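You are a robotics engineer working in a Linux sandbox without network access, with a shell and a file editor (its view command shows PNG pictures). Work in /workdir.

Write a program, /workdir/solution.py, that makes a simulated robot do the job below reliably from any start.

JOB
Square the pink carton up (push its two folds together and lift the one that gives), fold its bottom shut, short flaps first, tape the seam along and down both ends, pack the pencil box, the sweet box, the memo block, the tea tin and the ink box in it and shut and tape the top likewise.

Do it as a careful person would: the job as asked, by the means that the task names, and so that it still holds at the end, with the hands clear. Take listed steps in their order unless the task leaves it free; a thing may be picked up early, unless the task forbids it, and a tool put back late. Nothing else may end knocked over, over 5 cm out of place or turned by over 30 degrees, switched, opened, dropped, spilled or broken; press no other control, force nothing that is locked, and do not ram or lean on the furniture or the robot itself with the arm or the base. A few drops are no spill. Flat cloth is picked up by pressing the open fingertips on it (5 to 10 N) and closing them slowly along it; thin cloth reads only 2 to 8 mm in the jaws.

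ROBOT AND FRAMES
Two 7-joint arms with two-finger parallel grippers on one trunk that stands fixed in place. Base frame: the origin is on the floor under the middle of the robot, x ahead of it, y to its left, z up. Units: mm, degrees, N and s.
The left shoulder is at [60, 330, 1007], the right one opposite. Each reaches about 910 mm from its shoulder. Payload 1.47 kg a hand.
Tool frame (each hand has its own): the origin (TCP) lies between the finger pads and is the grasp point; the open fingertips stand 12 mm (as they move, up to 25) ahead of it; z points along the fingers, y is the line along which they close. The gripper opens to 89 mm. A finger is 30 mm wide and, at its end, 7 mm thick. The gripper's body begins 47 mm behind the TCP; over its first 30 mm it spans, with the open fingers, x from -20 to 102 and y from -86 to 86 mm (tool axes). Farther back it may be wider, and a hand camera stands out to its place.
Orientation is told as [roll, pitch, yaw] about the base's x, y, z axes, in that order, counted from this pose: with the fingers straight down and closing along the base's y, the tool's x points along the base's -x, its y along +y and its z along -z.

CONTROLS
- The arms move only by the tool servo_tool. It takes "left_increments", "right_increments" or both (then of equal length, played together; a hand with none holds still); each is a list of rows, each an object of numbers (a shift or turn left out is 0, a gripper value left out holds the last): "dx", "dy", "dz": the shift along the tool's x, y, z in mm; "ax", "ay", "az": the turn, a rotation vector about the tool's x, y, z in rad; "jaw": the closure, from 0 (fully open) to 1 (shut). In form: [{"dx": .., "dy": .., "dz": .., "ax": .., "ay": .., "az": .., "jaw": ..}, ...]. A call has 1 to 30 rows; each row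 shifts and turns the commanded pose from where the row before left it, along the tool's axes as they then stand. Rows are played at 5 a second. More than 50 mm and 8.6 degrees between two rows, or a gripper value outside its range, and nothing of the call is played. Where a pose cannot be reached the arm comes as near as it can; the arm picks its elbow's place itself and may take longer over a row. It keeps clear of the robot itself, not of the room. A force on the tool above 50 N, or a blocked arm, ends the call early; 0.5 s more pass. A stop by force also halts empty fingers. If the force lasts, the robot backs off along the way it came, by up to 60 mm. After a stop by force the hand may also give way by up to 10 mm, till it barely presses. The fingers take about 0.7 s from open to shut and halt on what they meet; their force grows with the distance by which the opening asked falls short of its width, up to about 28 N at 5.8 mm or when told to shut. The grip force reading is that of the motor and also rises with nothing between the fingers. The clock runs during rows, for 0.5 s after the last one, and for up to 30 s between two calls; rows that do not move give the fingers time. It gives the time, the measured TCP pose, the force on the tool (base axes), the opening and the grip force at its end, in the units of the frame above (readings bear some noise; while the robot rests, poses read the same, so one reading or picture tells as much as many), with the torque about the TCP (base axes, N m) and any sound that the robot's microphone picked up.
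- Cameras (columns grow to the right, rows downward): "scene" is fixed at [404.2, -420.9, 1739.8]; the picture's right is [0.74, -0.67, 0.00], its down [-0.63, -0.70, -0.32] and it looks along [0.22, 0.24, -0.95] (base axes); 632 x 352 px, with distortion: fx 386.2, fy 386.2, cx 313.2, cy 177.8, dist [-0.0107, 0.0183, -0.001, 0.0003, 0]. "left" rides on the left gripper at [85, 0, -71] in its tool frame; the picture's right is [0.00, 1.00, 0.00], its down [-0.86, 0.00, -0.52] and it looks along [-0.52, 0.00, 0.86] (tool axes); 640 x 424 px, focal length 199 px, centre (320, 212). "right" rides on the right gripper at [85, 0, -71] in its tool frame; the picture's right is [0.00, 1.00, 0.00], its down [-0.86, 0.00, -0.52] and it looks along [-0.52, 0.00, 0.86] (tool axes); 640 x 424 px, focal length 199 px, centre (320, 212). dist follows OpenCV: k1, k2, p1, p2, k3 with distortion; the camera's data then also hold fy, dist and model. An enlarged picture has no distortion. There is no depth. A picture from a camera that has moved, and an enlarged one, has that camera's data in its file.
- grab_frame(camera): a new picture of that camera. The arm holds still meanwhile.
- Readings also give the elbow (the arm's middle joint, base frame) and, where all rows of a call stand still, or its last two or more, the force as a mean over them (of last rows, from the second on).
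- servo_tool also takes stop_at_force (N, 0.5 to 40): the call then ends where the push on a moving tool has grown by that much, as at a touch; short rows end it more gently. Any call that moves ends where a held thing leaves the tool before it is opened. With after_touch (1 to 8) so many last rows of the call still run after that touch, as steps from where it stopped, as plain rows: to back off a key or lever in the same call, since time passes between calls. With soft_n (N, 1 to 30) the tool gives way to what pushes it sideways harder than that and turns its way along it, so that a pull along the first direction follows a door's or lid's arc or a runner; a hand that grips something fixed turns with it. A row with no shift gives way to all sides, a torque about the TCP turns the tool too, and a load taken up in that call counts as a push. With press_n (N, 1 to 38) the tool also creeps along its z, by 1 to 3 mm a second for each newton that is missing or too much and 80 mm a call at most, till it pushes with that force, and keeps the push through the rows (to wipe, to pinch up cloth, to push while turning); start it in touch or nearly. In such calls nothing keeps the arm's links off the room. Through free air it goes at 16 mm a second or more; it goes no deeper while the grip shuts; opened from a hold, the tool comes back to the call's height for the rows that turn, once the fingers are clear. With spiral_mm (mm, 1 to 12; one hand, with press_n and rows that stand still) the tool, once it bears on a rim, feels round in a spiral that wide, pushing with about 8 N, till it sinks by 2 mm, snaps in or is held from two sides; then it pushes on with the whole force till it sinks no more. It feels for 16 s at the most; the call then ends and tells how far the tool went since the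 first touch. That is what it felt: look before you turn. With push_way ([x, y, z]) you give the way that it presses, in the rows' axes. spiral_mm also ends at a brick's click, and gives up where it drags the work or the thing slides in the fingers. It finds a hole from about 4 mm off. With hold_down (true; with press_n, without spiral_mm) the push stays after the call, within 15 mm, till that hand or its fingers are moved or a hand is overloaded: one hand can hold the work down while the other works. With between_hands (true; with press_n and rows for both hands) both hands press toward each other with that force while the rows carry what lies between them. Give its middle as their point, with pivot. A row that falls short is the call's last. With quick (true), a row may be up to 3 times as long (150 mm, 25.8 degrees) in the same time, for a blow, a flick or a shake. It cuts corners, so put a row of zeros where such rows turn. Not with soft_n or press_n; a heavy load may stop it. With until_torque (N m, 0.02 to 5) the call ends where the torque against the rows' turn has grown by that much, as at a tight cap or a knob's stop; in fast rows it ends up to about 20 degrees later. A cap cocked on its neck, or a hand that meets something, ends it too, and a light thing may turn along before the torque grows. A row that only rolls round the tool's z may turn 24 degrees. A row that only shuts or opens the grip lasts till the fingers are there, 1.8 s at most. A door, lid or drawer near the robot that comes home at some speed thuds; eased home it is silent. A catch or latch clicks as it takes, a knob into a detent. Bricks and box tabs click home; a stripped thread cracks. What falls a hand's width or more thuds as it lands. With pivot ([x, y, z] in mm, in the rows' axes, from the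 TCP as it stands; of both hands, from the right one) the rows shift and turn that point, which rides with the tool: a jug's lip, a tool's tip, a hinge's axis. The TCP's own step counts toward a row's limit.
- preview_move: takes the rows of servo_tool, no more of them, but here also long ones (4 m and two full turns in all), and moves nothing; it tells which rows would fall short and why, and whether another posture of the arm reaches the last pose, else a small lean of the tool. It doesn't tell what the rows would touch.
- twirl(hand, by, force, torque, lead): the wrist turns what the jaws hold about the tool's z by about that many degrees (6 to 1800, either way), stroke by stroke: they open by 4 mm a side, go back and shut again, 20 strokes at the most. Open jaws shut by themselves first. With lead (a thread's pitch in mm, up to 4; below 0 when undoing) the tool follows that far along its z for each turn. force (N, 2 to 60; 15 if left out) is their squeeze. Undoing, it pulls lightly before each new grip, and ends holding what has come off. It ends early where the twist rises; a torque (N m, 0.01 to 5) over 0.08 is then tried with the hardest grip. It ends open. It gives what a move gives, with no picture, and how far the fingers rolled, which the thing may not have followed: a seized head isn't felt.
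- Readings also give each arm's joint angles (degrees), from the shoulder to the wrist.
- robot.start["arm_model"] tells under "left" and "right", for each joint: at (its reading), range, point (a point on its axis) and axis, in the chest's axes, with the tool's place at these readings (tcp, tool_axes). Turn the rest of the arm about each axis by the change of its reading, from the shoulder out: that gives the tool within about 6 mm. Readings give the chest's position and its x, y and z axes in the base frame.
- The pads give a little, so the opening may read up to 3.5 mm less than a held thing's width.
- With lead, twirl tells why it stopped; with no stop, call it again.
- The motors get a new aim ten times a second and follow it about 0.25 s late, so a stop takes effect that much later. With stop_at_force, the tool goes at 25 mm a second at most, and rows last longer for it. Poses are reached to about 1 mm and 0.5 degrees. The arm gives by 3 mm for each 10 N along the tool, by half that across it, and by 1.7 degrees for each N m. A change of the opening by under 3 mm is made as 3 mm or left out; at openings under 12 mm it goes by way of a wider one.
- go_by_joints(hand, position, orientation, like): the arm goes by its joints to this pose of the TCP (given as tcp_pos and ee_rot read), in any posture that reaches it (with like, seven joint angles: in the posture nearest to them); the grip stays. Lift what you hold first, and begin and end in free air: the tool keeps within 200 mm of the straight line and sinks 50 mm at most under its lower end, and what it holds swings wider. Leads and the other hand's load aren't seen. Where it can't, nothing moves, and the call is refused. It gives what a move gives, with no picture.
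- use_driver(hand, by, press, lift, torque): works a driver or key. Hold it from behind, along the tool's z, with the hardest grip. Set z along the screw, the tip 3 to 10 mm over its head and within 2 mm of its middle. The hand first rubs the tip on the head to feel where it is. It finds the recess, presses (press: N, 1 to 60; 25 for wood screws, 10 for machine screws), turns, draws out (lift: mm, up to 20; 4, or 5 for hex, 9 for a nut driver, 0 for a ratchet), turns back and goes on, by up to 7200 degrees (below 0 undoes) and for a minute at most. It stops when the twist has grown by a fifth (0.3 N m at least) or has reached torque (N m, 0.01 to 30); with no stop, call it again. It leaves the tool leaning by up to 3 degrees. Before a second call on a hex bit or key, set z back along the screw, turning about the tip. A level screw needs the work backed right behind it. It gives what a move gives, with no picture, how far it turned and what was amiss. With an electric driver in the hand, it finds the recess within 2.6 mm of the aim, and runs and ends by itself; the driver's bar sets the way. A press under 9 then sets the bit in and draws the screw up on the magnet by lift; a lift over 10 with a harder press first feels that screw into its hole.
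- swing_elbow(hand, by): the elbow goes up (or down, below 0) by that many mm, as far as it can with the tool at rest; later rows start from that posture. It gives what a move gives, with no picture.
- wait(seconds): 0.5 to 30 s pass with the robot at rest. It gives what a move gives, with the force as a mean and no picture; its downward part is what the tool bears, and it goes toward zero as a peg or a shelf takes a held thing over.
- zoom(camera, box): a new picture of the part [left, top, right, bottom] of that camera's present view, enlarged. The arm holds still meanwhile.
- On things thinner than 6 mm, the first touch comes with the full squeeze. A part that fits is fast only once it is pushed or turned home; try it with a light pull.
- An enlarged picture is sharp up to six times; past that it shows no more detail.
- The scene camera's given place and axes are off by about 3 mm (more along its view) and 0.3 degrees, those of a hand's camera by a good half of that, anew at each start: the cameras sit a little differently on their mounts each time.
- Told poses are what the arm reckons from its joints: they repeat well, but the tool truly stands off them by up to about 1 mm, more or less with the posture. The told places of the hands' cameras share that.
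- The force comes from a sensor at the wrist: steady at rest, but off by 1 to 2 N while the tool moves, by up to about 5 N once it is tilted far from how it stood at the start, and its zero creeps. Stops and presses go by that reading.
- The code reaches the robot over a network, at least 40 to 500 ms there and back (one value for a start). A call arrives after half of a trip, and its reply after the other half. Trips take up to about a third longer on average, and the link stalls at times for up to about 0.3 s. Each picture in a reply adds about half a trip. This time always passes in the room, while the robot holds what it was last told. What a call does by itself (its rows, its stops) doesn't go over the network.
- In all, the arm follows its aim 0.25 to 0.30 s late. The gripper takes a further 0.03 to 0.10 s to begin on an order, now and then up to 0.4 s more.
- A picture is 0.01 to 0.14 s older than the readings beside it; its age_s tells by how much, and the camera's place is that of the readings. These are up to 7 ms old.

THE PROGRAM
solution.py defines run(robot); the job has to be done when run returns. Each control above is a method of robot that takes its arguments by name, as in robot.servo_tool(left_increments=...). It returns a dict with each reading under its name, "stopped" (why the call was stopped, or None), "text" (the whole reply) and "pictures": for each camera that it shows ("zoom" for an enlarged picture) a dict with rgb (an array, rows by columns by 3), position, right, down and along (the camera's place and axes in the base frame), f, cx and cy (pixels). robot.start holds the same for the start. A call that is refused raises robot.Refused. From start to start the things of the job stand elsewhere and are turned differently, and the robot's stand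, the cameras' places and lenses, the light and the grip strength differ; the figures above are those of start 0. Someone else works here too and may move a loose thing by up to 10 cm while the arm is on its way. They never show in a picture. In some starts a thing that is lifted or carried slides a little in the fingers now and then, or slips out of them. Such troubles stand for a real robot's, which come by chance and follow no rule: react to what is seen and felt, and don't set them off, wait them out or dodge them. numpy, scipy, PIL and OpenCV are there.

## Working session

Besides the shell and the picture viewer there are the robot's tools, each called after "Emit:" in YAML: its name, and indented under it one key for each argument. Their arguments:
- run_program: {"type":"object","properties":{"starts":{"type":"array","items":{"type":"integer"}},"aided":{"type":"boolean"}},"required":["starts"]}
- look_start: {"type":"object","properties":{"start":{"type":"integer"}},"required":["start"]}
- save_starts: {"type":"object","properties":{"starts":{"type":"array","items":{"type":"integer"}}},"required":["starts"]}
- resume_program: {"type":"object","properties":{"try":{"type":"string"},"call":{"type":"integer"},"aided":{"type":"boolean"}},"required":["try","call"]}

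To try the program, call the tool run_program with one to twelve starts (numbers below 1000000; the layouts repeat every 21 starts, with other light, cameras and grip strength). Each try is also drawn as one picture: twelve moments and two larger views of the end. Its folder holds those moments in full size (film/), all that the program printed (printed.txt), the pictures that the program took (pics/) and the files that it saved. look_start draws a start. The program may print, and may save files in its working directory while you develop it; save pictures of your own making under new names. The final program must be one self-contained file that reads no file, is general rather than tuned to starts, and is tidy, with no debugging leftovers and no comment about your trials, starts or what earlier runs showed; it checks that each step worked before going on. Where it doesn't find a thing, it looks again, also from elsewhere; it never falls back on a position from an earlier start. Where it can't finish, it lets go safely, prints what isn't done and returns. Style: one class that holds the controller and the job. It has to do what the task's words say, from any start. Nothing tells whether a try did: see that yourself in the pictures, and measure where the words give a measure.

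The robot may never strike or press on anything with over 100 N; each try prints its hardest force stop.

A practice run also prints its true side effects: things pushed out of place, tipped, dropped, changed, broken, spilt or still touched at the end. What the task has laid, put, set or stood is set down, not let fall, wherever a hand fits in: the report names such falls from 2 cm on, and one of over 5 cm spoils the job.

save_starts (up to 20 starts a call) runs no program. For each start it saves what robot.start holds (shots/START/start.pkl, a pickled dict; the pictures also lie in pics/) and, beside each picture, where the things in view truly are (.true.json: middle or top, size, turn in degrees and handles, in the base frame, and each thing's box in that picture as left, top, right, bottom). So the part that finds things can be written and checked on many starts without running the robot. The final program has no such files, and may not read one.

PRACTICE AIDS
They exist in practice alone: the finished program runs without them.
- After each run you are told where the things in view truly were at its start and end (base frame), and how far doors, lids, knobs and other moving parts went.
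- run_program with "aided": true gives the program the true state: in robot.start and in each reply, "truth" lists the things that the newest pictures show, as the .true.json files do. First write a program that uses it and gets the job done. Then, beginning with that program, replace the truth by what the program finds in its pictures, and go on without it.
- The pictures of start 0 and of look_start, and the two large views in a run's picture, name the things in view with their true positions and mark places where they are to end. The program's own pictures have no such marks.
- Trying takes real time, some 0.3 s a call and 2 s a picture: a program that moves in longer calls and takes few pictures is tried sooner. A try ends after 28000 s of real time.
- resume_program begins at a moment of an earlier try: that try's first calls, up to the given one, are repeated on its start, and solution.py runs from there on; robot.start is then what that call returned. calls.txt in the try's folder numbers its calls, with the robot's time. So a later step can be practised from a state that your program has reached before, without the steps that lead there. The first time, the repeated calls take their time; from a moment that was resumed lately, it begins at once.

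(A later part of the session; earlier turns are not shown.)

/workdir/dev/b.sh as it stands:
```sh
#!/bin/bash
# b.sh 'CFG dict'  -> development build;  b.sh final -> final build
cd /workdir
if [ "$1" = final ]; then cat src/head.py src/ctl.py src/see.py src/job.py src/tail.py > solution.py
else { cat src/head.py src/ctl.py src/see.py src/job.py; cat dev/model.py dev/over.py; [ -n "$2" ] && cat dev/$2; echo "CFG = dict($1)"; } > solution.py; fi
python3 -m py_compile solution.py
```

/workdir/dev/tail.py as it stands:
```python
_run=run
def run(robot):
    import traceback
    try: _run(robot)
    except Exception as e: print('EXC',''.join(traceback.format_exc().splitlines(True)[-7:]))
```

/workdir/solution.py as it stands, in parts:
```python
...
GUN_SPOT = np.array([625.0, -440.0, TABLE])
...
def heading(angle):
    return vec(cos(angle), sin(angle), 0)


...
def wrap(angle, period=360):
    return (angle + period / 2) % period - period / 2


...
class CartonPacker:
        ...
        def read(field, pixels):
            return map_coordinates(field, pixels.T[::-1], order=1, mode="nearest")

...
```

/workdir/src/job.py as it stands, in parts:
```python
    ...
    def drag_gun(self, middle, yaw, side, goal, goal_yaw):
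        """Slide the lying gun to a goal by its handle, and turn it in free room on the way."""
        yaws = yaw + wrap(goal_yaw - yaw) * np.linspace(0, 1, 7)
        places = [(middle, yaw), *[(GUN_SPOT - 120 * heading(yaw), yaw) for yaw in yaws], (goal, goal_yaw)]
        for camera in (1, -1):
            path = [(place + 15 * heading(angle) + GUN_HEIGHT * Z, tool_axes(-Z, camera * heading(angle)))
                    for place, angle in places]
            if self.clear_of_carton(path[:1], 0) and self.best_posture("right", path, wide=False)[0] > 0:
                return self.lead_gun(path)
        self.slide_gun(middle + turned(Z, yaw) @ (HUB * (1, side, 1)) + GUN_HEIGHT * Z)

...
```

```bash
cd /workdir; sed -n '1,291p' src/see.py
```

```text
    # ------------------------------------------------------------------ seeing

    def view(self, camera, points, margin=40):
        """An enlarged picture of the part of a camera's view in which these points lie."""
        lens = dict(self.robot.start["pictures"][camera])
        if camera in SIDE:
            (was, before), (position, axes) = self.start_pose[camera], self.pose(camera)
            turn = axes @ before.T
            lens.update({key: turn @ lens[key] for key in ("right", "down", "along")},
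                        position=position + turn @ (lens["position"] - was))
        around = np.reshape(points, (-1, 1, 3)) + oblong(2 * margin, 2 * margin)
        pixels = project(lens, around.reshape(-1, 3))
        size = vec(*lens["rgb"].shape[1::-1])
        low = np.clip(pixels.min(axis=0), 0, size - 60)
        high = np.clip(pixels.max(axis=0), low + 50, size - 1)
        box = [int(value) for value in (*low, *high)]
        picture = self.robot.zoom(camera=camera, box=box)["pictures"]["zoom"]
        return self.tint(self.mounted(picture, self.mount[camera]))

    @staticmethod
    def mounted(picture, error):
        """A picture whose camera is shifted (mm) and turned (degrees) along its own axes."""
        axes = np.column_stack([picture["right"], picture["down"], picture["along"]])
        right, down, along = (axes @ Rotation.from_rotvec(np.radians(error[3:])).as_matrix()).T
        return dict(picture, position=picture["position"] + axes @ error[:3],
                    right=right, down=down, along=along)

    def calibrate(self):
        """Find how the hand cameras sit on their mounts, from views of the room in four poses."""
        self.go_to_rest()
        self.mount["scene"] = np.zeros(6)
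        scene = self.view("scene", GOODS_AREA)
        pictures = {hand: [] for hand in SIDE}
        for x, y, z, yaw, lean in ((440, 330, 330, -45, 45), (520, 220, 260, 5, 40),
                                   (440, 190, 340, 25, 60), (500, 300, 250, -25, 22)):
            poses = {hand: (vec(x, side * y, TABLE + z),
                            leaning(heading(side * yaw), lean, heading(side * yaw)), OPEN)
                     for hand, side in SIDE.items()}
            self.move(**poses, step=45)
            self.wait(0.6)
            for hand in SIDE:
                pictures[hand].append(self.robot.zoom(camera=hand, box=[80, 0, 560, 300])["pictures"]["zoom"])
        for hand in SIDE:
            self.mount[hand] = self.mount_error(pictures[hand])
        self.find_table_edge()
        # The scene camera is shifted till it sees the goods where the left camera does.
        near, offsets = self.view("left", GOODS_AREA), []
        for name in GOODS:
            if self.find_good(scene, name):
                seen = self.goods[name][0]
                if self.find_good(near, name) and np.linalg.norm(self.goods[name][0] - seen) < 25:
                    offsets.append(self.goods[name][0] - seen)
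        if offsets:
            self.mount["scene"][:3] = [np.median(offsets, axis=0) @ scene[axis]
                                       for axis in ("right", "down", "along")]
        self.goods.clear()
        self.go_to_rest()

    def mount_error(self, pictures):
        """The error of a mount under which the rays to the same spots meet best."""
        sift = cv2.SIFT_create(contrastThreshold=0.015, enable_precise_upscale=True)
        spots = [sift.detectAndCompute(cv2.cvtColor(picture["rgb"], cv2.COLOR_RGB2GRAY), None)
                 for picture in pictures]
        pairs = []
        for i, j in combinations(range(len(pictures)), 2):
            matches = cv2.BFMatcher().knnMatch(spots[i][1], spots[j][1], k=2)
            pixels = np.array([(spots[i][0][best.queryIdx].pt, spots[j][0][best.trainIdx].pt)
                               for best, second in matches if best.distance < 0.8 * second.distance])
            if len(pixels):
                pairs.append((i, j, pixels[np.linalg.norm(pixels[:, 0] - pixels[:, 1], axis=1) > 5]))

        def skews(error):
            views = [self.mounted(picture, error) for picture in pictures]
            angles = []
            for i, j, pixels in pairs:
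                base = views[j]["position"] - views[i]["position"]
                one, two = rays(views[i], pixels[:, 0]), rays(views[j], pixels[:, 1])
                spread = np.hypot(*(np.linalg.norm(np.cross(base, ray), axis=1) for ray in (one, two)))
                angles.append(np.degrees(np.cross(one, two) @ base / spread))
            return np.concatenate(angles)

        error, usual = np.zeros(6), vec(2, 2, 3, 0.25, 0.25, 0.25)
        if pairs:
            for limit in (1.0, 0.3):
                sound = np.abs(skews(error)) < limit
                error = least_squares(lambda error: np.r_[skews(error)[sound] / (limit / 3), error / usual],
                                      error, loss="soft_l1").x
        return error

    def tint(self, picture):
        """Add each pixel's colour and brightness against the table's, and its place on it."""
        smooth = cv2.GaussianBlur(picture["rgb"].astype(np.float32), (0, 0), 1.0)
        light = np.log(smooth + 8)
        glare = smooth[..., 0] > np.percentile(smooth[..., 0], 99.7) - 6
        colour = light[..., 0] - light[..., 1] + 1j * (light[..., 2] - light[..., 1])
        rows, columns = np.indices(colour.shape)
        floor = on_plane(picture, np.stack([columns, rows], axis=-1), TABLE)
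        bare = ((np.abs(floor[..., 0] - 700) < 195) & (floor[..., 1] > -650)
                & (floor[..., 1] < min(self.table_edge - 10, 480))
                & (colour.real + colour.imag < 0.2) & (colour.imag - colour.real < 0.35)
                & (light[..., 1] > 4.4))
        bare = next(part for part in (bare & ~glare, bare, bare | True) if part.sum() > 1000)
        table = np.median(colour.real[bare]) + 1j * np.median(colour.imag[bare])
        return dict(picture, colour=colour - table, floor=floor, glare=glare,
                    light=light[..., 1] - np.median(light[..., 1][bare]))

    @staticmethod
    def scale(picture, point):
        """Millimetres to a pixel at a point."""
        return max((point - picture["position"]) @ picture["along"], 30) / picture["f"]

    @staticmethod
    def coloured(picture, name):
        colour = picture["colour"]
        red, blue = colour.real, colour.imag
        if name == "carton":
            # Sun and shade trade red for blue, so their sum tells pink best.
            mask = ((red + blue > np.where(picture["glare"], 0.11, 0.21))
                    & (blue > 0.2 * red - 0.03) & (blue < 0.3) & (red < 0.62))
        elif name == "sweet box":
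            # White is only a little bluer than the table next to it, and so are some shadows.
            bare = np.float32((np.abs(colour) < 0.12) & (blue < 0.04))
            reach = (int(0.2 * picture["f"]),) * 2
            table = cv2.blur(blue * bare, reach) / (cv2.blur(bare, reach) + 0.02)
            least = 0.056 - 0.08 * np.minimum(picture["light"], 0)
            mask = (blue - table > least) & (np.abs(colour) < 0.25) & (picture["light"] > -0.7)
        else:
            direction, tolerance, least, most = COLOURS[name]
            mask = ((np.abs(wrap(np.angle(colour, deg=True) - direction)) < tolerance)
                    & (np.abs(colour) > least) & (np.abs(colour) < most))
        return mask.astype(np.uint8)

    @staticmethod
    def blobs(mask, speck, gap):
        """The outlines in a mask, largest first, less specks and gaps of so many pixels."""
        for action, size in ((cv2.MORPH_OPEN, speck), (cv2.MORPH_CLOSE, gap)):
            disc = cv2.getStructuringElement(cv2.MORPH_ELLIPSE, (int(size / 2) * 2 + 1,) * 2)
            mask = cv2.morphologyEx(mask, action, disc)
        outlines = cv2.findContours(mask, cv2.RETR_EXTERNAL, cv2.CHAIN_APPROX_NONE)[0]
        return sorted(outlines, key=cv2.contourArea, reverse=True)

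    @staticmethod
    def filled(picture, outlines):
        mask = np.zeros(picture["colour"].shape, np.uint8)
        for outline in outlines:
            cv2.fillPoly(mask, [np.int32(np.round(outline * 8))], 1, shift=3)
        return mask

    @staticmethod
    def distances(mask):
        """Each pixel's distance from the mask's border, below zero inside."""
        outside, inside = (cv2.distanceTransform(part, cv2.DIST_L2, 5) for part in (1 - mask, mask))
        return np.clip(np.where(mask, 0.5 - inside, outside - 0.5), -300, 300)

    def fit(self, sights, panels, guess, slack):
        """Fit a shape's values so that the outline of its panels runs along the masks' borders.

        A sight is (picture, mask, weight).  Also gives the share of the outline that agrees.
        """
        shares = np.linspace(0.06, 0.94, 8)[:, None, None, None]

        def edges(values):
            corners = panels(values)
            return (corners + shares * (np.roll(corners, 1, axis=1) - corners)).reshape(-1, 3)

        def read(field, pixels):
            return map_coordinates(field, pixels.T[::-1], order=1, mode="nearest")

        values = guess = np.array(guess, float)
        middle = edges(values).mean(axis=0)
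        fields = [self.distances(mask) * self.scale(picture, middle) for picture, mask, _ in sights]
        weights = [weight for *_, weight in sights]
        for tolerance in (15, 5, 2):
            rims = []
            for picture, mask, _ in sights:
                drawn = self.distances(self.filled(picture, project(picture, panels(values))))
                pixels = project(picture, edges(values))
                rims.append((read(drawn, pixels) > -1.3) & (pixels > 2).all(axis=1)
                            & (pixels < vec(*mask.shape[::-1]) - 3).all(axis=1))

            def gaps(values):
                points = edges(values)
                return [read(field, project(sight[0], points[rim]))
                        for sight, field, rim in zip(sights, fields, rims)]

            def misses(values):
                return np.concatenate([weight * gap for weight, gap in zip(weights, gaps(values))]
                                      + [(values - guess) / slack])

            values = least_squares(misses, values, loss="cauchy", f_scale=tolerance,
                                   ftol=1e-3, max_nfev=25).x
        agree = np.concatenate([np.abs(gap) * weight < 3 for weight, gap in zip(weights, gaps(values))])
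        return values, agree.mean() if agree.size > 12 else 0.0

    def find_table_edge(self):
        """The first sharp step in colour, going left over the table, that runs all along it."""
        xs, ys = np.arange(520, 860, 4.0), np.arange(180, 640, 2.0)
        grid = np.stack(np.broadcast_arrays(xs[:, None], ys, TABLE), axis=-1)
        for camera in ("left", "scene"):
            picture = self.view(camera, grid[::20, ::20], 10)
            pixels = project(picture, grid).astype(np.float32)
            rgb = cv2.remap(np.log(picture["rgb"].astype(np.float32) + 8), pixels[..., 0],
                            pixels[..., 1], cv2.INTER_LINEAR, borderMode=cv2.BORDER_REPLICATE)
            step = np.percentile(np.abs(rgb[:, 4:] - rgb[:, :-4]).sum(axis=2), 35, axis=0)
            found = np.flatnonzero(step > 0.25)
            if found.size:
                self.table_edge = ys[2 + found[0] + np.argmax(step[found[0]:found[0] + 6])]
                return
        raise RuntimeError("the table's left edge was not seen")

    def good_panels(self, name, size):
        round_ = name == "tea tin" and size[0] == size[1]
        return solid(circle(size[0] / 2) if round_ else oblong(*size[:2]), size[2])

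    def good_outlines(self, picture, name):
        """The convex outlines in a picture that have a good's colour and about its size."""
        mask = self.coloured(picture, name)
        if name == "sweet box":
            # White also shows on the labels of the others.
            others = [outline for other in GOODS if other != name
                      for outline in self.good_outlines(picture, other)]
            mask &= self.distances(self.filled(picture, others)) > 2
        rows, columns = mask.shape
        pixel = self.scale(picture, picture["floor"][rows // 2, columns // 2])
        length, width, _ = GOODS[name]
        patches = []
        for outline in self.blobs(mask, (3 if name == "sweet box" else 2) / pixel, 5 / pixel)[:25]:
            hull = cv2.convexHull(outline)[:, 0]
            points = on_plane(picture, hull, TABLE + 15)
            middle = (points.min(axis=0) + points.max(axis=0)) / 2
            if 470 < middle[0] < 1000 and -500 < middle[1] < self.table_edge + 15:
                patches.append((cv2.contourArea(np.float32(points[:, :2])), middle, hull))
        patches.sort(key=lambda patch: -patch[0])
        outlines = []
        while patches:
            # A label may cut the colour into pieces.
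            area, middle, _ = patches[0]
            near = [patch[0] >= 0.1 * area and np.linalg.norm(patch[1] - middle) < 0.8 * length
                    for patch in patches]
            hull = cv2.convexHull(np.vstack([patch[2] for patch in compress(patches, near)]))[:, 0]
            patches = [patch for patch, taken in zip(patches, near) if not taken]
            area = cv2.contourArea(np.float32(on_plane(picture, hull, TABLE + 15)[:, :2]))
            whole = (hull > 0).all() and (hull < (columns - 1, rows - 1)).all()
            if whole and 0.45 < area / (length * width) < 4.5:
                outlines.append(hull)
        return outlines

    def find_good(self, picture, name, rough=False):
        """Fit a good, lying on its base or on its side, in a picture; True if it is there.

        A `rough` picture only overrules what is known if the good has clearly moved.
        """
        length, width, height = GOODS[name]
        best = 0.6, None, None
        for outline in self.good_outlines(picture, name)[:4]:
            if self.on_carton(picture, outline):
                continue
            sights = [(picture, self.filled(picture, [outline]), 1.0)]
            (x, y), sides, yaw = cv2.minAreaRect(
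                np.float32(on_plane(picture, outline, TABLE + height / 2)[:, :2]))
            yaw += 90 * (sides[0] < sides[1])
            turns = (0, 30, 60) if length == width and name != "tea tin" else (0,)
            # An unlikely place or side has to fit all the better.
            astray = 0.3 * (np.linalg.norm(self.goods[name][0] - (x, y, TABLE)) > 140
                            if name in self.goods else x > 915)
            options = [((length, width, height), turn, astray) for turn in turns]
            options += [((length, height, width), turn, astray + 0.15 + 0.1 * rough) for turn in (0, 90)]
            for size, turn, doubt in options:
                if best[0] > 1 - doubt:
                    break
                panels = self.good_panels(name, size)
                values, agree = self.fit(sights, lambda values: placed(panels, *values),
                                         (x, y, yaw + turn), 100)
                if agree - doubt > best[0]:
                    best = agree - doubt, values, size
        _, values, size = best
        if size is None:
            return False
        centre = vec(*values[:2], TABLE)
        if not (rough and name in self.goods and np.linalg.norm(centre - self.goods[name][0]) < 12):
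            self.goods[name], self.size[name] = (centre, values[2]), size
        return True

    def look_down(self, point, height=300):
        """The left camera's picture of the table round a point."""
        way = unit((point - self.shoulder("left")) * (1, 1, 0))
        pose = point + height * Z - 130 * way, leaning(way, 35, way)
        self.prepare("left", [pose])
        self.move(left=pose + (OPEN,), step=45)
        return self.view("left", point, 260)
```

```bash
cd /workdir; sed -n '410,556p' src/see.py; cat src/tail.py
```

```text
    def find_flat(self):
        """Find the middle of the flat carton's front wall, and its yaw."""
        area = vec(680, -150, TABLE) + oblong(460, 900)
        for camera in ("scene", "right", "left"):
            if camera == "right":
                self.watch()
            picture = self.view(camera, area)
            for outline in self.blobs(self.coloured(picture, "carton"), 3, 5)[:3]:
                points = on_plane(picture, outline[:, 0], TABLE + 6)
                (x, y), sides, yaw = cv2.minAreaRect(np.float32(points[:, :2]))
                if abs(max(sides) - 357) < 35 and abs(min(sides) - 250) < 35:
                    self.yaw = wrap(yaw + 90 * (sides[0] > sides[1]), 180) - 90
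                    self.centre = vec(x, y, TABLE) - heading(self.yaw) * (LEFT_FOLD + RIGHT_FOLD) / 2
                    return
        raise RuntimeError("the flat carton was not found")

    def look_at_tube(self, angle):
        """Measure the lying carton, which is open by about that angle."""
        self.watch()
        (self.angle,), _ = self.fit_carton(self.tube_panels, [angle])
        self.look_again = partial(self.look_at_tube, self.angle)

    def look_at_end(self):
        """Measure the carton that stands on one end, its open top toward the robot."""
        panels = solid(oblong(2 * LONG_HINGE + FLAP, 2 * HALF_WIDE + 2) - FLAP / 2 * X, 2 * HALF_LONG + 2)
        self.watch()
        self.fit_carton(partial(placed, panels))
        self.look_again = self.look_at_end

    def look_at_box(self, level, short, long):
        """Measure the standing carton, whose upper flaps should be at these angles.

        Gives the angles that suit the pictures best, in turn from the far flap.
        """
        self.watch(self.sides())
        panels = partial(self.box_panels, level)
        angles, sights = self.fit_carton(panels, (short, long) * 2, vec(60, 60, 30, 4, 4, 4, 4))

        def shape(flap, angle):
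            return panels(*self.centre[:2], self.yaw, *angles[:flap], angle, *angles[flap + 1:])

        def misfit(flap, angle):
            return 4 * abs(angle - angles[flap]) + sum(
                (self.filled(picture, project(picture, shape(flap, angle))) != mask).sum()
                * self.scale(picture, self.centre + level * Z) ** 2 for picture, mask, _ in sights)

        for flap in (1, 3, 0, 2):
            angles[flap] = min([angles[flap], *range(-70, 91, 8)], key=partial(misfit, flap))
        self.shape = shape(0, angles[0])
        self.flaps, self.look_again = angles, partial(self.look_at_box, level, short, long)
        return angles

    def gun_seen(self, picture):
        """The lying tape gun, by its two blue parts; or None.

        Gives the middle of its handle, its yaw, and 1 if its roll lies on top, else -1.
        """
        hubs, handles = [], []
        for outline in self.blobs(self.coloured(picture, "tape gun"), 3, 5)[:8]:
            points = on_plane(picture, outline[:, 0], TABLE + GUN_HEIGHT + 20)
            (x, y), sides, _ = cv2.minAreaRect(np.float32(points[:, :2]))
            if 35 < max(sides) < 95 and not 30 < min(sides) < 55:
                hubs.append((vec(x, y, TABLE), outline, 1 if min(sides) > 30 else -1))
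            elif 12 < min(sides) < 48 and 95 < max(sides) < 160:
                handles.append((vec(x, y, TABLE), outline))
        for (hub, round_outline, side), (handle, long_outline) in product(hubs, handles):
            if side > 0:
                parts = circle(HUB_RADIUS) + HUB, oblong(126, 17.5) + vec(7, -1, -15)
                reach, askew = 127, 12
            else:
                # The side plate hides most of the hub and a part of the handle.
                parts = circle(HUB_RADIUS)[14:23] + HUB * (1, -1, 1), oblong(108, 17.5) + vec(-2, 1, -23)
                reach, askew = 142, -21
            if abs(np.linalg.norm(hub - handle) - reach) < 20:
                panels = np.concatenate([solid(parts[0], 0.5), solid(parts[1], 30)]) + GUN_HEIGHT * Z
                sights = [(picture, self.filled(picture, [round_outline, long_outline]), 1.0)]
                values, agree = self.fit(sights, lambda values: placed(panels, *values),
                                         (*handle[:2], bearing(hub - handle) - askew), 100)
                if agree > 0.6:
                    return vec(*values[:2], TABLE), values[2], side
        return None

    def find_gun(self):
        """Look down on the table's right part, from one place after another."""
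        for x, y in ((560, -560), (560, -330), (540, -720), (640, -450), (560, -100)):
            pose = vec(x, y, TABLE + 300), leaning(X, GUN_SLANT, X)
            self.prepare("right", [pose])
            self.move(right=pose + (OPEN,), step=45)
            area = vec(720, y, TABLE) + oblong(520, 640)
            found = (self.gun_seen(self.view("right", area))
                     or self.gun_seen(self.view("scene", area)))
            if found:
                return found
        raise RuntimeError("the tape gun was not found")

    def sight_gun(self, middle, yaw):
        found = self.gun_seen(self.view("right", middle + np.outer((-60, 180), heading(yaw)), 140))
        return found[:2] if found and found[2] > 0 else None

    def sight_grip(self):
        """Where the right hand holds the gun: along it, over its middle plane, and the slant."""
        position, axes = self.pose("right")

        def hub(values):
            point, slant = self.gun_grip(np.eye(3), values[3] * Y, values[:3])
            return position + (solid(circle(HUB_RADIUS) + HUB, 0.5) - point) @ slant @ axes.T

        expected = vec(*self.grip + self.grip_error, 0)
        picture = self.view("right", hub(expected), 70)
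        outlines = self.blobs(self.coloured(picture, "tape gun"), 3, 5)[:1]
        for droop in (0, 20, -15):
            values, agree = self.fit([(picture, self.filled(picture, outlines), 3.0)], hub,
                                     expected + droop * vec(0, 0.8, 1, 0), 20)
            if agree > 0.7 and abs(values[3]) < 8:
                return values[:3]
        return None

    def tape_runs(self, picture, start, end, across):
        """Whether a strip of tape lies without a gap between two points of the carton."""
        line = np.linspace(start, end, int(np.linalg.norm(end - start) / 2))
        pixels = project(picture, line[:, None] + np.outer(np.arange(-50, 51), across))
        pixels = pixels.astype(np.float32)
        pink = cv2.remap(self.coloured(picture, "carton"), pixels[..., 0], pixels[..., 1],
                         cv2.INTER_NEAREST, borderValue=1)
        return bool(((pink == 0).sum(axis=1) > 30).all())

    def is_taped(self, level):
        """Look along the seam and at both ends."""
        if self.look_at_box(level, 90, 90)[1::2].min() < 75:
            return False
        along = heading(self.yaw)
        left = np.cross(Z, along)
        top = self.centre + (level + LONG_HINGE + 1.5) * Z
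        far, near = top + (HALF_LONG + 1.5) * along, top - (HALF_LONG + 1.5) * along
        if not self.tape_runs(self.view("left", [far, near], 70), far - 5 * along, near + 5 * along, left):
            return False
        for edge, offset, turn, lean in ((far, vec(90, -110, 45), -15, 0),
                                         (near, vec(-170, -130, 90), -143, 22)):
            outward = heading(self.yaw + turn)
            pose = top + turned(Z, self.yaw) @ offset, leaning(-outward, lean, outward)
            self.prepare("right", [pose])
            self.move(right=pose + (OPEN,), step=40)
            picture = self.view("right", [edge, edge - 60 * Z], 60)
            if not self.tape_runs(picture, edge - 12 * Z, edge - 40 * Z, left):
                return False
        return True

def run(robot):
    CartonPacker(robot).work()
```

```bash
cd /workdir; python3 - <<'E'
p='src/job.py'; s=open(p).read()
s=s.replace('''        yaws = yaw + wrap(goal_yaw - yaw) * np.linspace(0, 1, 7)
        places = [(middle, yaw), *[(GUN_SPOT - 120 * heading(yaw), yaw) for yaw in yaws], (goal, goal_yaw)]
''','''        turning = [(GUN_SPOT - 120 * heading(angle), angle)
                   for angle in yaw + wrap(goal_yaw - yaw) * np.linspace(0, 1, 7)]
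        places = [(middle, yaw), *turning, (goal, goal_yaw)]
''')
open(p,'w').write(s)
E
dev/b.sh final; awk 'length>108{print FILENAME": "FNR": "length}' solution.py; python3 -m pyflakes solution.py 2>&1 | head; dev/b.sh ''; cat dev/sum.sh
```

```text
solution.py: 483: 110
solution.py: 1293: 110
python3.13: No module named pyflakes
#!/bin/bash
# sum.sh RUN: per start, mishaps and the end state
for d in /workdir/runs/$1_start*; do echo "$(basename $d) $(grep -E '^[0-9]+ t[0-9]+' $d/log.txt | tail -1 | cut -d' ' -f1,2) $(grep -cE 'heard: thud' $d/log.txt) thuds"
grep -E '!!|Traceback|Error' $d/log.txt | sed 's/  !! Attempt /   /' | cut -c1-130; grep -E '    in:' $d/log.txt | tail -1 | sed 's/, /,/g'; done
```

Emit:
run_program:
  starts: [42,43,65,68,49,51,54,55,56,58,59,57]
  aided: true

```text
start 42: the program ran to its end; ended at 1366 s after 597 calls; force stops 0; side effects: none; picture: runs/059_start42/film.png
truly, at the start (base frame, mm): pencil box middle [791.0, -51.0, 751.0], turned -111.0 degrees; pink carton inside top [604.0, -235.0, 818.0], turned -104.0 degrees; sweet box middle [639.0, 101.0, 753.0], turned 53.0 degrees; memo block middle [803.0, 141.0, 755.0], turned -12.0 degrees; tea tin middle [575.0, -3.0, 759.0], turned 157.0 degrees; ink box middle [678.0, -31.0, 760.0], turned 94.0 degrees; pink carton back bottom flap middle [524.0, -370.0, 751.0], turned to 0.0 degrees (shut 90.0, open 0.0); pink carton back wall middle [610.0, -392.0, 751.0], turned to 178.0 degrees (shut 90.0, open 0.0); pink carton front bottom flap middle [561.0, -224.0, 742.0], turned to 0.0 degrees (shut 90.0, open 0.0); pink carton back top flap middle [696.0, -414.0, 751.0], turned to 0.0 degrees (shut 90.0, open 0.0); pink carton left bottom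 flap middle [573.0, -196.0, 748.0], turned to 0.0 degrees (shut 90.0, open 0.0); pink carton left wall middle [655.0, -217.0, 748.0], turned to 2.0 degrees (shut 90.0, open 0.0); pink carton front top flap middle [733.0, -269.0, 742.0], turned to 0.0 degrees (shut 90.0, open 0.0); pink carton left top flap middle [737.0, -239.0, 748.0], turned to 0.0 degrees (shut 90.0, open 0.0); blue tape gun middle [727.0, -617.0, 769.0], turned -5.0 degrees
truly, at the end (base frame, mm): pink carton middle [610.0, -123.0, 792.0], turned 165.0 degrees; pink carton back top flap middle [642.0, -12.0, 843.0], turned to 90.3 degrees (shut 90.0, open 0.0); pink carton front top flap middle [621.0, -86.0, 843.0], turned to 90.2 degrees (shut 90.0, open 0.0); pink carton right top flap middle [565.0, -31.0, 839.0], turned to 90.0 degrees (shut 90.0, open 0.0); pink carton back wall middle [652.0, 25.0, 792.0], turned to 89.7 degrees (shut 90.0, open 0.0); pink carton left top flap middle [698.0, -67.0, 839.0], turned to 90.0 degrees (shut 90.0, open 0.0); pink carton right wall middle [528.0, -21.0, 792.0], turned to 90.3 degrees (shut 90.0, open 0.0); pink carton left wall middle [734.0, -77.0, 792.0], turned to 90.3 degrees (shut 90.0, open 0.0)
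truly, parts that move: pink carton back bottom flap turns from 90 (shut) to 0 (open) degrees: 0 at the start, 0 to 90.4 on the way, 90 at the end; pink carton back wall turns from 90 (shut) to 0 (open) degrees: 178 at the start, 45 to 178 on the way, 89.7 at the end; pink carton front bottom flap turns from 90 (shut) to 0 (open) degrees: 0 at the start, 0 to 90.4 on the way, 90 at the end; pink carton back top flap turns from 90 (shut) to 0 (open) degrees: 0 at the start, -73.1 to 90.3 on the way, 90.3 at the end; pink carton left bottom flap turns from 90 (shut) to 0 (open) degrees: 0 at the start, 0 to 142.4 on the way, 89.7 at the end; pink carton left wall turns from 90 (shut) to 0 (open) degrees: 2 at the start, 2 to 135 on the way, 90.3 at the end; pink carton front top flap turns from 90 (shut) to 0 (open) degrees: 0 at the start, -70.1 to 90.3 on the way, 90.2 at the end; pink carton left top flap turns from 90 (shut) to 0 (open) degrees: 0 at the start, 0 to 143.5 on the way, 90 at the end

start 43: the program ran to its end; ended at 1185 s after 564 calls; force stops 0; side effects: none; picture: runs/059_start43/film.png
truly, at the start (base frame, mm): pink carton middle [715.0, -222.0, 742.0], turned -104.0 degrees; pencil box middle [791.0, 21.0, 751.0], turned -71.0 degrees; pink carton inside top [671.0, -212.0, 818.0], turned -104.0 degrees; sweet box middle [642.0, 127.0, 753.0], turned 161.0 degrees; memo block middle [680.0, -34.0, 755.0], turned -134.0 degrees; tea tin middle [548.0, -8.0, 759.0], turned 79.0 degrees; ink box middle [731.0, 161.0, 760.0], turned 53.0 degrees; pink carton back bottom flap middle [592.0, -347.0, 751.0], turned to 0.0 degrees (shut 90.0, open 0.0); pink carton front bottom flap middle [628.0, -201.0, 742.0],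 turned to 0.0 degrees (shut 90.0, open 0.0); pink carton back wall middle [678.0, -368.0, 751.0], turned to 178.0 degrees (shut 90.0, open 0.0); pink carton left bottom flap middle [639.0, -173.0, 748.0], turned to 0.0 degrees (shut 90.0, open 0.0); pink carton left wall middle [722.0, -193.0, 748.0], turned to 2.0 degrees (shut 90.0, open 0.0); pink carton back top flap middle [765.0, -389.0, 751.0], turned to 0.0 degrees (shut 90.0, open 0.0); pink carton front top flap middle [801.0, -244.0, 742.0], turned to 0.0 degrees (shut 90.0, open 0.0); pink carton left top flap middle [804.0, -214.0, 748.0], turned to 0.0 degrees (shut 90.0, open 0.0); blue tape gun middle [700.0, -552.0, 769.0], turned -17.0 degrees
truly, at the end (base frame, mm): pink carton middle [614.0, -122.0, 792.0], turned 165.0 degrees; pink carton back top flap middle [647.0, -11.0, 843.0], turned to 90.3 degrees (shut 90.0, open 0.0); pink carton front top flap middle [624.0, -85.0, 843.0], turned to 90.2 degrees (shut 90.0, open 0.0); pink carton right top flap middle [569.0, -30.0, 839.0], turned to 90.0 degrees (shut 90.0, open 0.0); pink carton back wall middle [657.0, 26.0, 792.0], turned to 89.0 degrees (shut 90.0, open 0.0); pink carton left top flap middle [702.0, -66.0, 839.0], turned to 90.0 degrees (shut 90.0, open 0.0); pink carton right wall middle [533.0, -19.0, 792.0], turned to 91.0 degrees (shut 90.0, open 0.0); pink carton left wall middle [739.0, -77.0, 792.0], turned to 91.0 degrees (shut 90.0, open 0.0)
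truly, parts that move: pink carton back bottom flap turns from 90 (shut) to 0 (open) degrees: 0 at the start, 0 to 90.4 on the way, 90 at the end; pink carton front bottom flap turns from 90 (shut) to 0 (open) degrees: 0 at the start, 0 to 90.3 on the way, 90 at the end; pink carton back wall turns from 90 (shut) to 0 (open) degrees: 178 at the start, 45 to 178 on the way, 89 at the end; pink carton left bottom flap turns from 90 (shut) to 0 (open) degrees: 0 at the start, 0 to 152.9 on the way, 89.7 at the end; pink carton left wall turns from 90 (shut) to 0 (open) degrees: 2 at the start, 2 to 135 on the way, 91 at the end; pink carton back top flap turns from 90 (shut) to 0 (open) degrees: 0 at the start, -77 to 90.3 on the way, 90.3 at the end; pink carton front top flap turns from 90 (shut) to 0 (open) degrees: 0 at the start, -74.6 to 90.3 on the way, 90.2 at the end; pink carton left top flap turns from 90 (shut) to 0 (open) degrees: 0 at the start, 0 to 143.5 on the way, 90 at the end

start 65: the program ran to its end; ended at 1284 s after 567 calls; force stops 0; side effects: none; picture: runs/059_start65/film.png
truly, at the start (base frame, mm): pink carton middle [630.0, -36.0, 742.0], turned -84.0 degrees; pencil box middle [842.0, 185.0, 751.0], turned 14.0 degrees; pink carton inside top [586.0, -41.0, 818.0], turned -84.0 degrees; sweet box middle [531.0, 186.0, 753.0], turned 8.0 degrees; memo block middle [824.0, 79.0, 755.0], turned -78.0 degrees; tea tin middle [704.0, 294.0, 759.0], turned -9.0 degrees; ink box middle [801.0, 277.0, 760.0], turned -114.0 degrees; pink carton back bottom flap middle [558.0, -195.0, 751.0], turned to 0.0 degrees (shut 90.0, open 0.0); pink carton front bottom flap middle [542.0, -46.0, 742.0], turned to 0.0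 degrees (shut 90.0, open 0.0); pink carton left bottom flap middle [543.0, -16.0, 748.0], turned to 0.0 degrees (shut 90.0, open 0.0); pink carton back wall middle [647.0, -185.0, 751.0], turned to 178.0 degrees (shut 90.0, open 0.0); pink carton left wall middle [627.0, -6.0, 748.0], turned to 2.0 degrees (shut 90.0, open 0.0); pink carton back top flap middle [735.0, -176.0, 751.0], turned to 0.0 degrees (shut 90.0, open 0.0); pink carton left top flap middle [711.0, 3.0, 748.0], turned to 0.0 degrees (shut 90.0, open 0.0); pink carton front top flap middle [719.0, -27.0, 742.0], turned to 0.0 degrees (shut 90.0, open 0.0)
truly, at the end (base frame, mm): pink carton middle [608.0, -123.0, 792.0], turned 165.0 degrees; pink carton back top flap middle [642.0, -13.0, 843.0], turned to 90.3 degrees (shut 90.0, open 0.0); pink carton front top flap middle [618.0, -86.0, 843.0], turned to 90.2 degrees (shut 90.0, open 0.0); pink carton right top flap middle [563.0, -32.0, 839.0], turned to 90.0 degrees (shut 90.0, open 0.0); pink carton back wall middle [652.0, 24.0, 792.0], turned to 88.7 degrees (shut 90.0, open 0.0); pink carton left top flap middle [696.0, -67.0, 839.0], turned to 90.0 degrees (shut 90.0, open 0.0); pink carton right wall middle [527.0, -21.0, 792.0], turned to 91.3 degrees (shut 90.0, open 0.0); blue tape gun middle [691.0, -462.0, 769.0], turned 5.0 degrees; pink carton left wall middle [733.0, -78.0, 792.0], turned to 91.3 degrees (shut 90.0, open 0.0)
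truly, parts that move: pink carton back bottom flap turns from 90 (shut) to 0 (open) degrees: 0 at the start, 0 to 90.4 on the way, 90 at the end; pink carton front bottom flap turns from 90 (shut) to 0 (open) degrees: 0 at the start, 0 to 90.4 on the way, 90 at the end; pink carton left bottom flap turns from 90 (shut) to 0 (open) degrees: 0 at the start, 0 to 148.9 on the way, 89.7 at the end; pink carton back wall turns from 90 (shut) to 0 (open) degrees: 178 at the start, 45 to 178 on the way, 88.7 at the end; pink carton left wall turns from 90 (shut) to 0 (open) degrees: 2 at the start, 2 to 135 on the way, 91.3 at the end; pink carton back top flap turns from 90 (shut) to 0 (open) degrees: 0 at the start, -77.8 to 90.3 on the way, 90.3 at the end; pink carton left top flap turns from 90 (shut) to 0 (open) degrees: 0 at the start, 0 to 143.5 on the way, 90 at the end; pink carton front top flap turns from 90 (shut) to 0 (open) degrees: 0 at the start, -74.2 to 90.3 on the way, 90.2 at the end

start 68: the program ran to its end; ended at 1169 s after 573 calls; force stops 0; side effects: none; picture: runs/059_start68/film.png
truly, at the start (base frame, mm): pencil box middle [823.0, 70.0, 751.0], turned -22.0 degrees; pink carton inside top [619.0, -125.0, 818.0], turned -98.0 degrees; sweet box middle [894.0, 170.0, 753.0], turned -131.0 degrees; memo block middle [646.0, 22.0, 755.0], turned -178.0 degrees; tea tin middle [589.0, 110.0, 759.0], turned 145.0 degrees; ink box middle [687.0, 217.0, 760.0], turned 55.0 degrees; pink carton back bottom flap middle [554.0, -268.0, 751.0], turned to 0.0 degrees (shut 90.0, open 0.0); pink carton front bottom flap middle [575.0, -119.0, 742.0], turned to 0.0 degrees (shut 90.0, open 0.0); pink carton left bottom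 flap middle [583.0, -90.0, 748.0], turned to 0.0 degrees (shut 90.0, open 0.0); pink carton back wall middle [641.0, -280.0, 751.0], turned to 178.0 degrees (shut 90.0, open 0.0); pink carton left wall middle [667.0, -102.0, 748.0], turned to 2.0 degrees (shut 90.0, open 0.0)
truly, at the end (base frame, mm): pink carton middle [601.0, -105.0, 792.0], turned 179.0 degrees; pencil box middle [595.0, -74.0, 758.0], turned 7.0 degrees; pink carton inside top [602.0, -28.0, 748.0], turned 179.0 degrees; sweet box middle [552.0, 403.0, 753.0], turned -180.0 degrees; memo block middle [627.0, 404.0, 755.0], turned -90.0 degrees; tea tin middle [716.0, 320.0, 759.0], turned 135.0 degrees; ink box middle [562.0, 319.0, 760.0], turned 90.0 degrees; pink carton front top flap middle [601.0, -128.0, 873.0], turned to -37.8 degrees (shut 90.0, open 0.0); pink carton back top flap middle [608.0, 74.0, 872.0], turned to -41.1 degrees (shut 90.0, open 0.0); pink carton right top flap middle [498.0, -27.0, 877.0], turned to 0.0 degrees (shut 90.0, open 0.0); pink carton left top flap middle [711.0, -29.0, 877.0], turned to -0.0 degrees (shut 90.0, open 0.0); pink carton back wall middle [608.0, 49.0, 792.0], turned to 88.1 degrees (shut 90.0, open 0.0); pink carton right wall middle [498.0, -27.0, 792.0], turned to 91.9 degrees (shut 90.0, open 0.0); pink carton left wall middle [711.0, -29.0, 792.0], turned to 91.9 degrees (shut 90.0, open 0.0); pink carton back bottom flap middle [607.0, 10.0, 742.0], turned to 90.2 degrees (shut 90.0, open 0.0); pink carton front bottom flap middle [601.0, -67.0, 742.0], turned to 90.2 degrees (shut 90.0, open 0.0)
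truly, parts that move: pink carton back bottom flap turns from 90 (shut) to 0 (open) degrees: 0 at the start, 0 to 90.3 on the way, 90.2 at the end; pink carton front bottom flap turns from 90 (shut) to 0 (open) degrees: 0 at the start, 0 to 90.4 on the way, 90.2 at the end; pink carton left bottom flap turns from 90 (shut) to 0 (open) degrees: 0 at the start, 0 to 147.1 on the way, 89.9 at the end; pink carton back wall turns from 90 (shut) to 0 (open) degrees: 178 at the start, 45 to 178 on the way, 88.1 at the end; pink carton left wall turns from 90 (shut) to 0 (open) degrees: 2 at the start, 2 to 135 on the way, 91.9 at the end; pink carton back top flap turns from 90 (shut) to 0 (open) degrees: 0 at the start, -72.9 to 1.1 on the way, -41.1 at the end; pink carton front top flap turns from 90 (shut) to 0 (open) degrees: 0 at the start, -74.6 to 1.3 on the way, -37.8 at the end; pink carton left top flap turns from 90 (shut) to 0 (open) degrees: 0 at the start, 0 to 0 on the way, -0 at the end
Attempt 1 to move the goods aside failed: the memo block is not seen
Attempt 2 to move the goods aside failed: the memo block is not seen
Attempt 3 to move the goods aside failed: the fingers met something
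Attempt 4 to move the goods aside failed: the memo block is not seen
Attempt 5 to move the goods aside failed: the sweet box is not seen
Attempt 1 to pack the sweet box failed: the sweet box is not seen
Attempt 2 to pack the sweet box failed: the sweet box is not seen
Attempt 3 to pack the sweet box failed: the sweet box is not seen
Attempt 4 to pack the sweet box failed: the sweet box is not seen
Attempt 5 to pack the sweet box failed: the sweet box is not seen
Attempt 6 to pack the sweet box failed: the sweet box is not seen
Attempt 7 to pack the sweet box failed: the sweet box is not seen
Not done: pack the sweet box; push the sweet box aside; pack the memo block; push the memo block aside; pack the tea tin; pack the ink box; fold the top's short flaps; fold the top's long flaps; tape the top

start 49: the program ran to its end; ended at 1337 s after 573 calls; force stops 0; side effects: none; picture: runs/059_start49/film.png
truly, at the start (base frame, mm): pink carton middle [667.0, -148.0, 742.0], turned -88.0 degrees; pencil box middle [769.0, 140.0, 751.0], turned -76.0 degrees; pink carton inside top [622.0, -149.0, 818.0], turned -88.0 degrees; sweet box middle [584.0, 42.0, 753.0], turned 152.0 degrees; memo block middle [712.0, 270.0, 755.0], turned -30.0 degrees; tea tin middle [596.0, 161.0, 759.0], turned -148.0 degrees; ink box middle [684.0, 148.0, 760.0], turned -116.0 degrees; pink carton back bottom flap middle [582.0, -301.0, 751.0], turned to 0.0 degrees (shut 90.0, open 0.0); pink carton front bottom flap middle [578.0, -151.0, 742.0], turned to 0.0 degrees (shut 90.0, open 0.0); pink carton left bottom flap middle [581.0, -120.0, 748.0], turned to 0.0 degrees (shut 90.0, open 0.0); pink carton back wall middle [671.0, -298.0, 751.0], turned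 to 178.0 degrees (shut 90.0, open 0.0); pink carton left wall middle [666.0, -118.0, 748.0], turned to 2.0 degrees (shut 90.0, open 0.0); tea strainer middle [700.0, 933.0, 765.0], turned -90.0 degrees
truly, at the end (base frame, mm): pink carton middle [613.0, -126.0, 792.0], turned 164.0 degrees; pink carton front top flap middle [623.0, -90.0, 843.0], turned to 90.2 degrees (shut 90.0, open 0.0); pink carton back top flap middle [646.0, -16.0, 843.0], turned to 90.3 degrees (shut 90.0, open 0.0); pink carton right top flap middle [568.0, -34.0, 839.0], turned to 90.0 degrees (shut 90.0, open 0.0); pink carton back wall middle [656.0, 21.0, 792.0], turned to 89.6 degrees (shut 90.0, open 0.0); pink carton left top flap middle [701.0, -71.0, 839.0], turned to 90.0 degrees (shut 90.0, open 0.0); pink carton right wall middle [532.0, -23.0, 792.0], turned to 90.4 degrees (shut 90.0, open 0.0); pink carton left wall middle [737.0, -82.0, 792.0], turned to 90.4 degrees (shut 90.0, open 0.0); blue tape gun middle [674.0, -522.0, 769.0], turned 2.0 degrees
truly, parts that move: pink carton back bottom flap turns from 90 (shut) to 0 (open) degrees: 0 at the start, 0 to 90.4 on the way, 90 at the end; pink carton front bottom flap turns from 90 (shut) to 0 (open) degrees: 0 at the start, 0 to 90.4 on the way, 90 at the end; pink carton left bottom flap turns from 90 (shut) to 0 (open) degrees: 0 at the start, 0 to 154.1 on the way, 89.7 at the end; pink carton back wall turns from 90 (shut) to 0 (open) degrees: 178 at the start, 45 to 178 on the way, 89.6 at the end; pink carton left wall turns from 90 (shut) to 0 (open) degrees: 2 at the start, 2 to 135 on the way, 90.4 at the end; pink carton back top flap turns from 90 (shut) to 0 (open) degrees: 0 at the start, -75.1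 to 90.3 on the way, 90.3 at the end; pink carton left top flap turns from 90 (shut) to 0 (open) degrees: 0 at the start, 0 to 143.5 on the way, 90 at the end; pink carton front top flap turns from 90 (shut) to 0 (open) degrees: 0 at the start, -77.3 to 90.3 on the way, 90.2 at the end

start 51: the program ran to its end; ended at 728 s after 379 calls; force stops 0; side effects: none; picture: runs/059_start51/film.png
truly, at the start (base frame, mm): pink carton middle [627.0, -196.0, 742.0], turned -75.0 degrees; pencil box middle [848.0, 58.0, 751.0], turned -33.0 degrees; pink carton inside top [584.0, -207.0, 818.0], turned -75.0 degrees; sweet box middle [638.0, 163.0, 753.0], turned -138.0 degrees; memo block middle [808.0, -51.0, 755.0], turned -20.0 degrees; tea tin middle [554.0, 32.0, 759.0], turned -11.0 degrees; ink box middle [630.0, 25.0, 760.0], turned -75.0 degrees; pink carton left bottom flap middle [537.0, -189.0, 748.0], turned to 0.0 degrees (shut 90.0, open 0.0); pink carton front bottom flap middle [542.0, -219.0, 742.0], turned to 0.0 degrees (shut 90.0, open 0.0); pink carton back bottom flap middle [580.0, -364.0, 751.0], turned to 0.0 degrees (shut 90.0, open 0.0); pink carton left wall middle [620.0, -167.0, 748.0], turned to 2.0 degrees (shut 90.0, open 0.0); pink carton back wall middle [666.0, -341.0, 751.0], turned to 178.0 degrees (shut 90.0, open 0.0)
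truly, at the end (base frame, mm): pink carton middle [613.0, -112.0, 866.0], turned -17.0 degrees; pencil box middle [729.0, 352.0, 751.0], turned -1.0 degrees; pink carton inside top [635.0, -38.0, 911.0], turned -17.0 degrees; sweet box middle [548.0, 353.0, 753.0], turned -180.0 degrees; memo block middle [628.0, 352.0, 755.0], turned 0.0 degrees; tea tin middle [716.0, 268.0, 759.0], turned -19.0 degrees; ink box middle [562.0, 268.0, 760.0], turned -180.0 degrees; pink carton back bottom flap middle [655.0, 4.0, 940.0], turned to 53.2 degrees (shut 90.0, open 0.0); pink carton front bottom flap middle [622.0, -82.0, 940.0], turned to 53.3 degrees (shut 90.0, open 0.0); pink carton back wall middle [664.0, 33.0, 866.0], turned to 92.5 degrees (shut 90.0, open 0.0); pink carton left bottom flap middle [572.0, -20.0, 907.0], turned to 99.6 degrees (shut 90.0, open 0.0); pink carton right bottom flap middle [705.0, -58.0, 914.0], turned to 88.8 degrees (shut 90.0, open 0.0); pink carton left wall middle [536.0, -8.0, 866.0], turned to 87.5 degrees (shut 90.0, open 0.0); blue tape gun middle [713.0, -299.0, 789.0], turned -91.0 degrees; pink carton front top flap middle [613.0, -111.0, 778.0], turned to 0.8 degrees (shut 90.0, open 0.0); pink carton back top flap middle [664.0, 33.0, 778.0], turned to 1.3 degrees (shut 90.0, open 0.0)
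truly, parts that move: pink carton left bottom flap turns from 90 (shut) to 0 (open) degrees: 0 at the start, 0 to 167.8 on the way, 99.6 at the end; pink carton front bottom flap turns from 90 (shut) to 0 (open) degrees: 0 at the start, 0 to 90.3 on the way, 53.3 at the end; pink carton back bottom flap turns from 90 (shut) to 0 (open) degrees: 0 at the start, 0 to 90.3 on the way, 53.2 at the end; pink carton left wall turns from 90 (shut) to 0 (open) degrees: 2 at the start, 2 to 135 on the way, 87.5 at the end; pink carton back wall turns from 90 (shut) to 0 (open) degrees: 178 at the start, 45 to 178 on the way, 92.5 at the end; pink carton back top flap turns from 90 (shut) to 0 (open) degrees: 0 at the start, -0.1 to 1.7 on the way, 1.3 at the end; pink carton left top flap turns from 90 (shut) to 0 (open) degrees: 0 at the start, 0 to 0 on the way, -0 at the end; pink carton front top flap turns from 90 (shut) to 0 (open) degrees: 0 at the start, 0 to 1.9 on the way, 0.8 at the end
Attempt 1 to tape the bottom failed: a held thing slipped out
Attempt 2 to tape the bottom failed: the tape gun was not found
Attempt 3 to tape the bottom failed: the tape gun was not found
Attempt 4 to tape the bottom failed: the tape gun was not found
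Attempt 5 to tape the bottom failed: the tape gun was not found
Attempt 6 to tape the bottom failed: the tape gun was not found
Attempt 7 to tape the bottom failed: the tape gun was not found
Not done: tape the bottom; tip it on one end; stand it upright; bend the long top flaps out; pack the pencil box; push the pencil box aside; pack the sweet box; push the sweet box aside; pack the memo block; push the memo block aside; pack the tea tin; pack the ink box; fold the top's short flaps; fold the top's long flaps; tape the top

start 54: the program ran to its end; ended at 1223 s after 583 calls; force stops 0; side effects: none; picture: runs/059_start54/film.png
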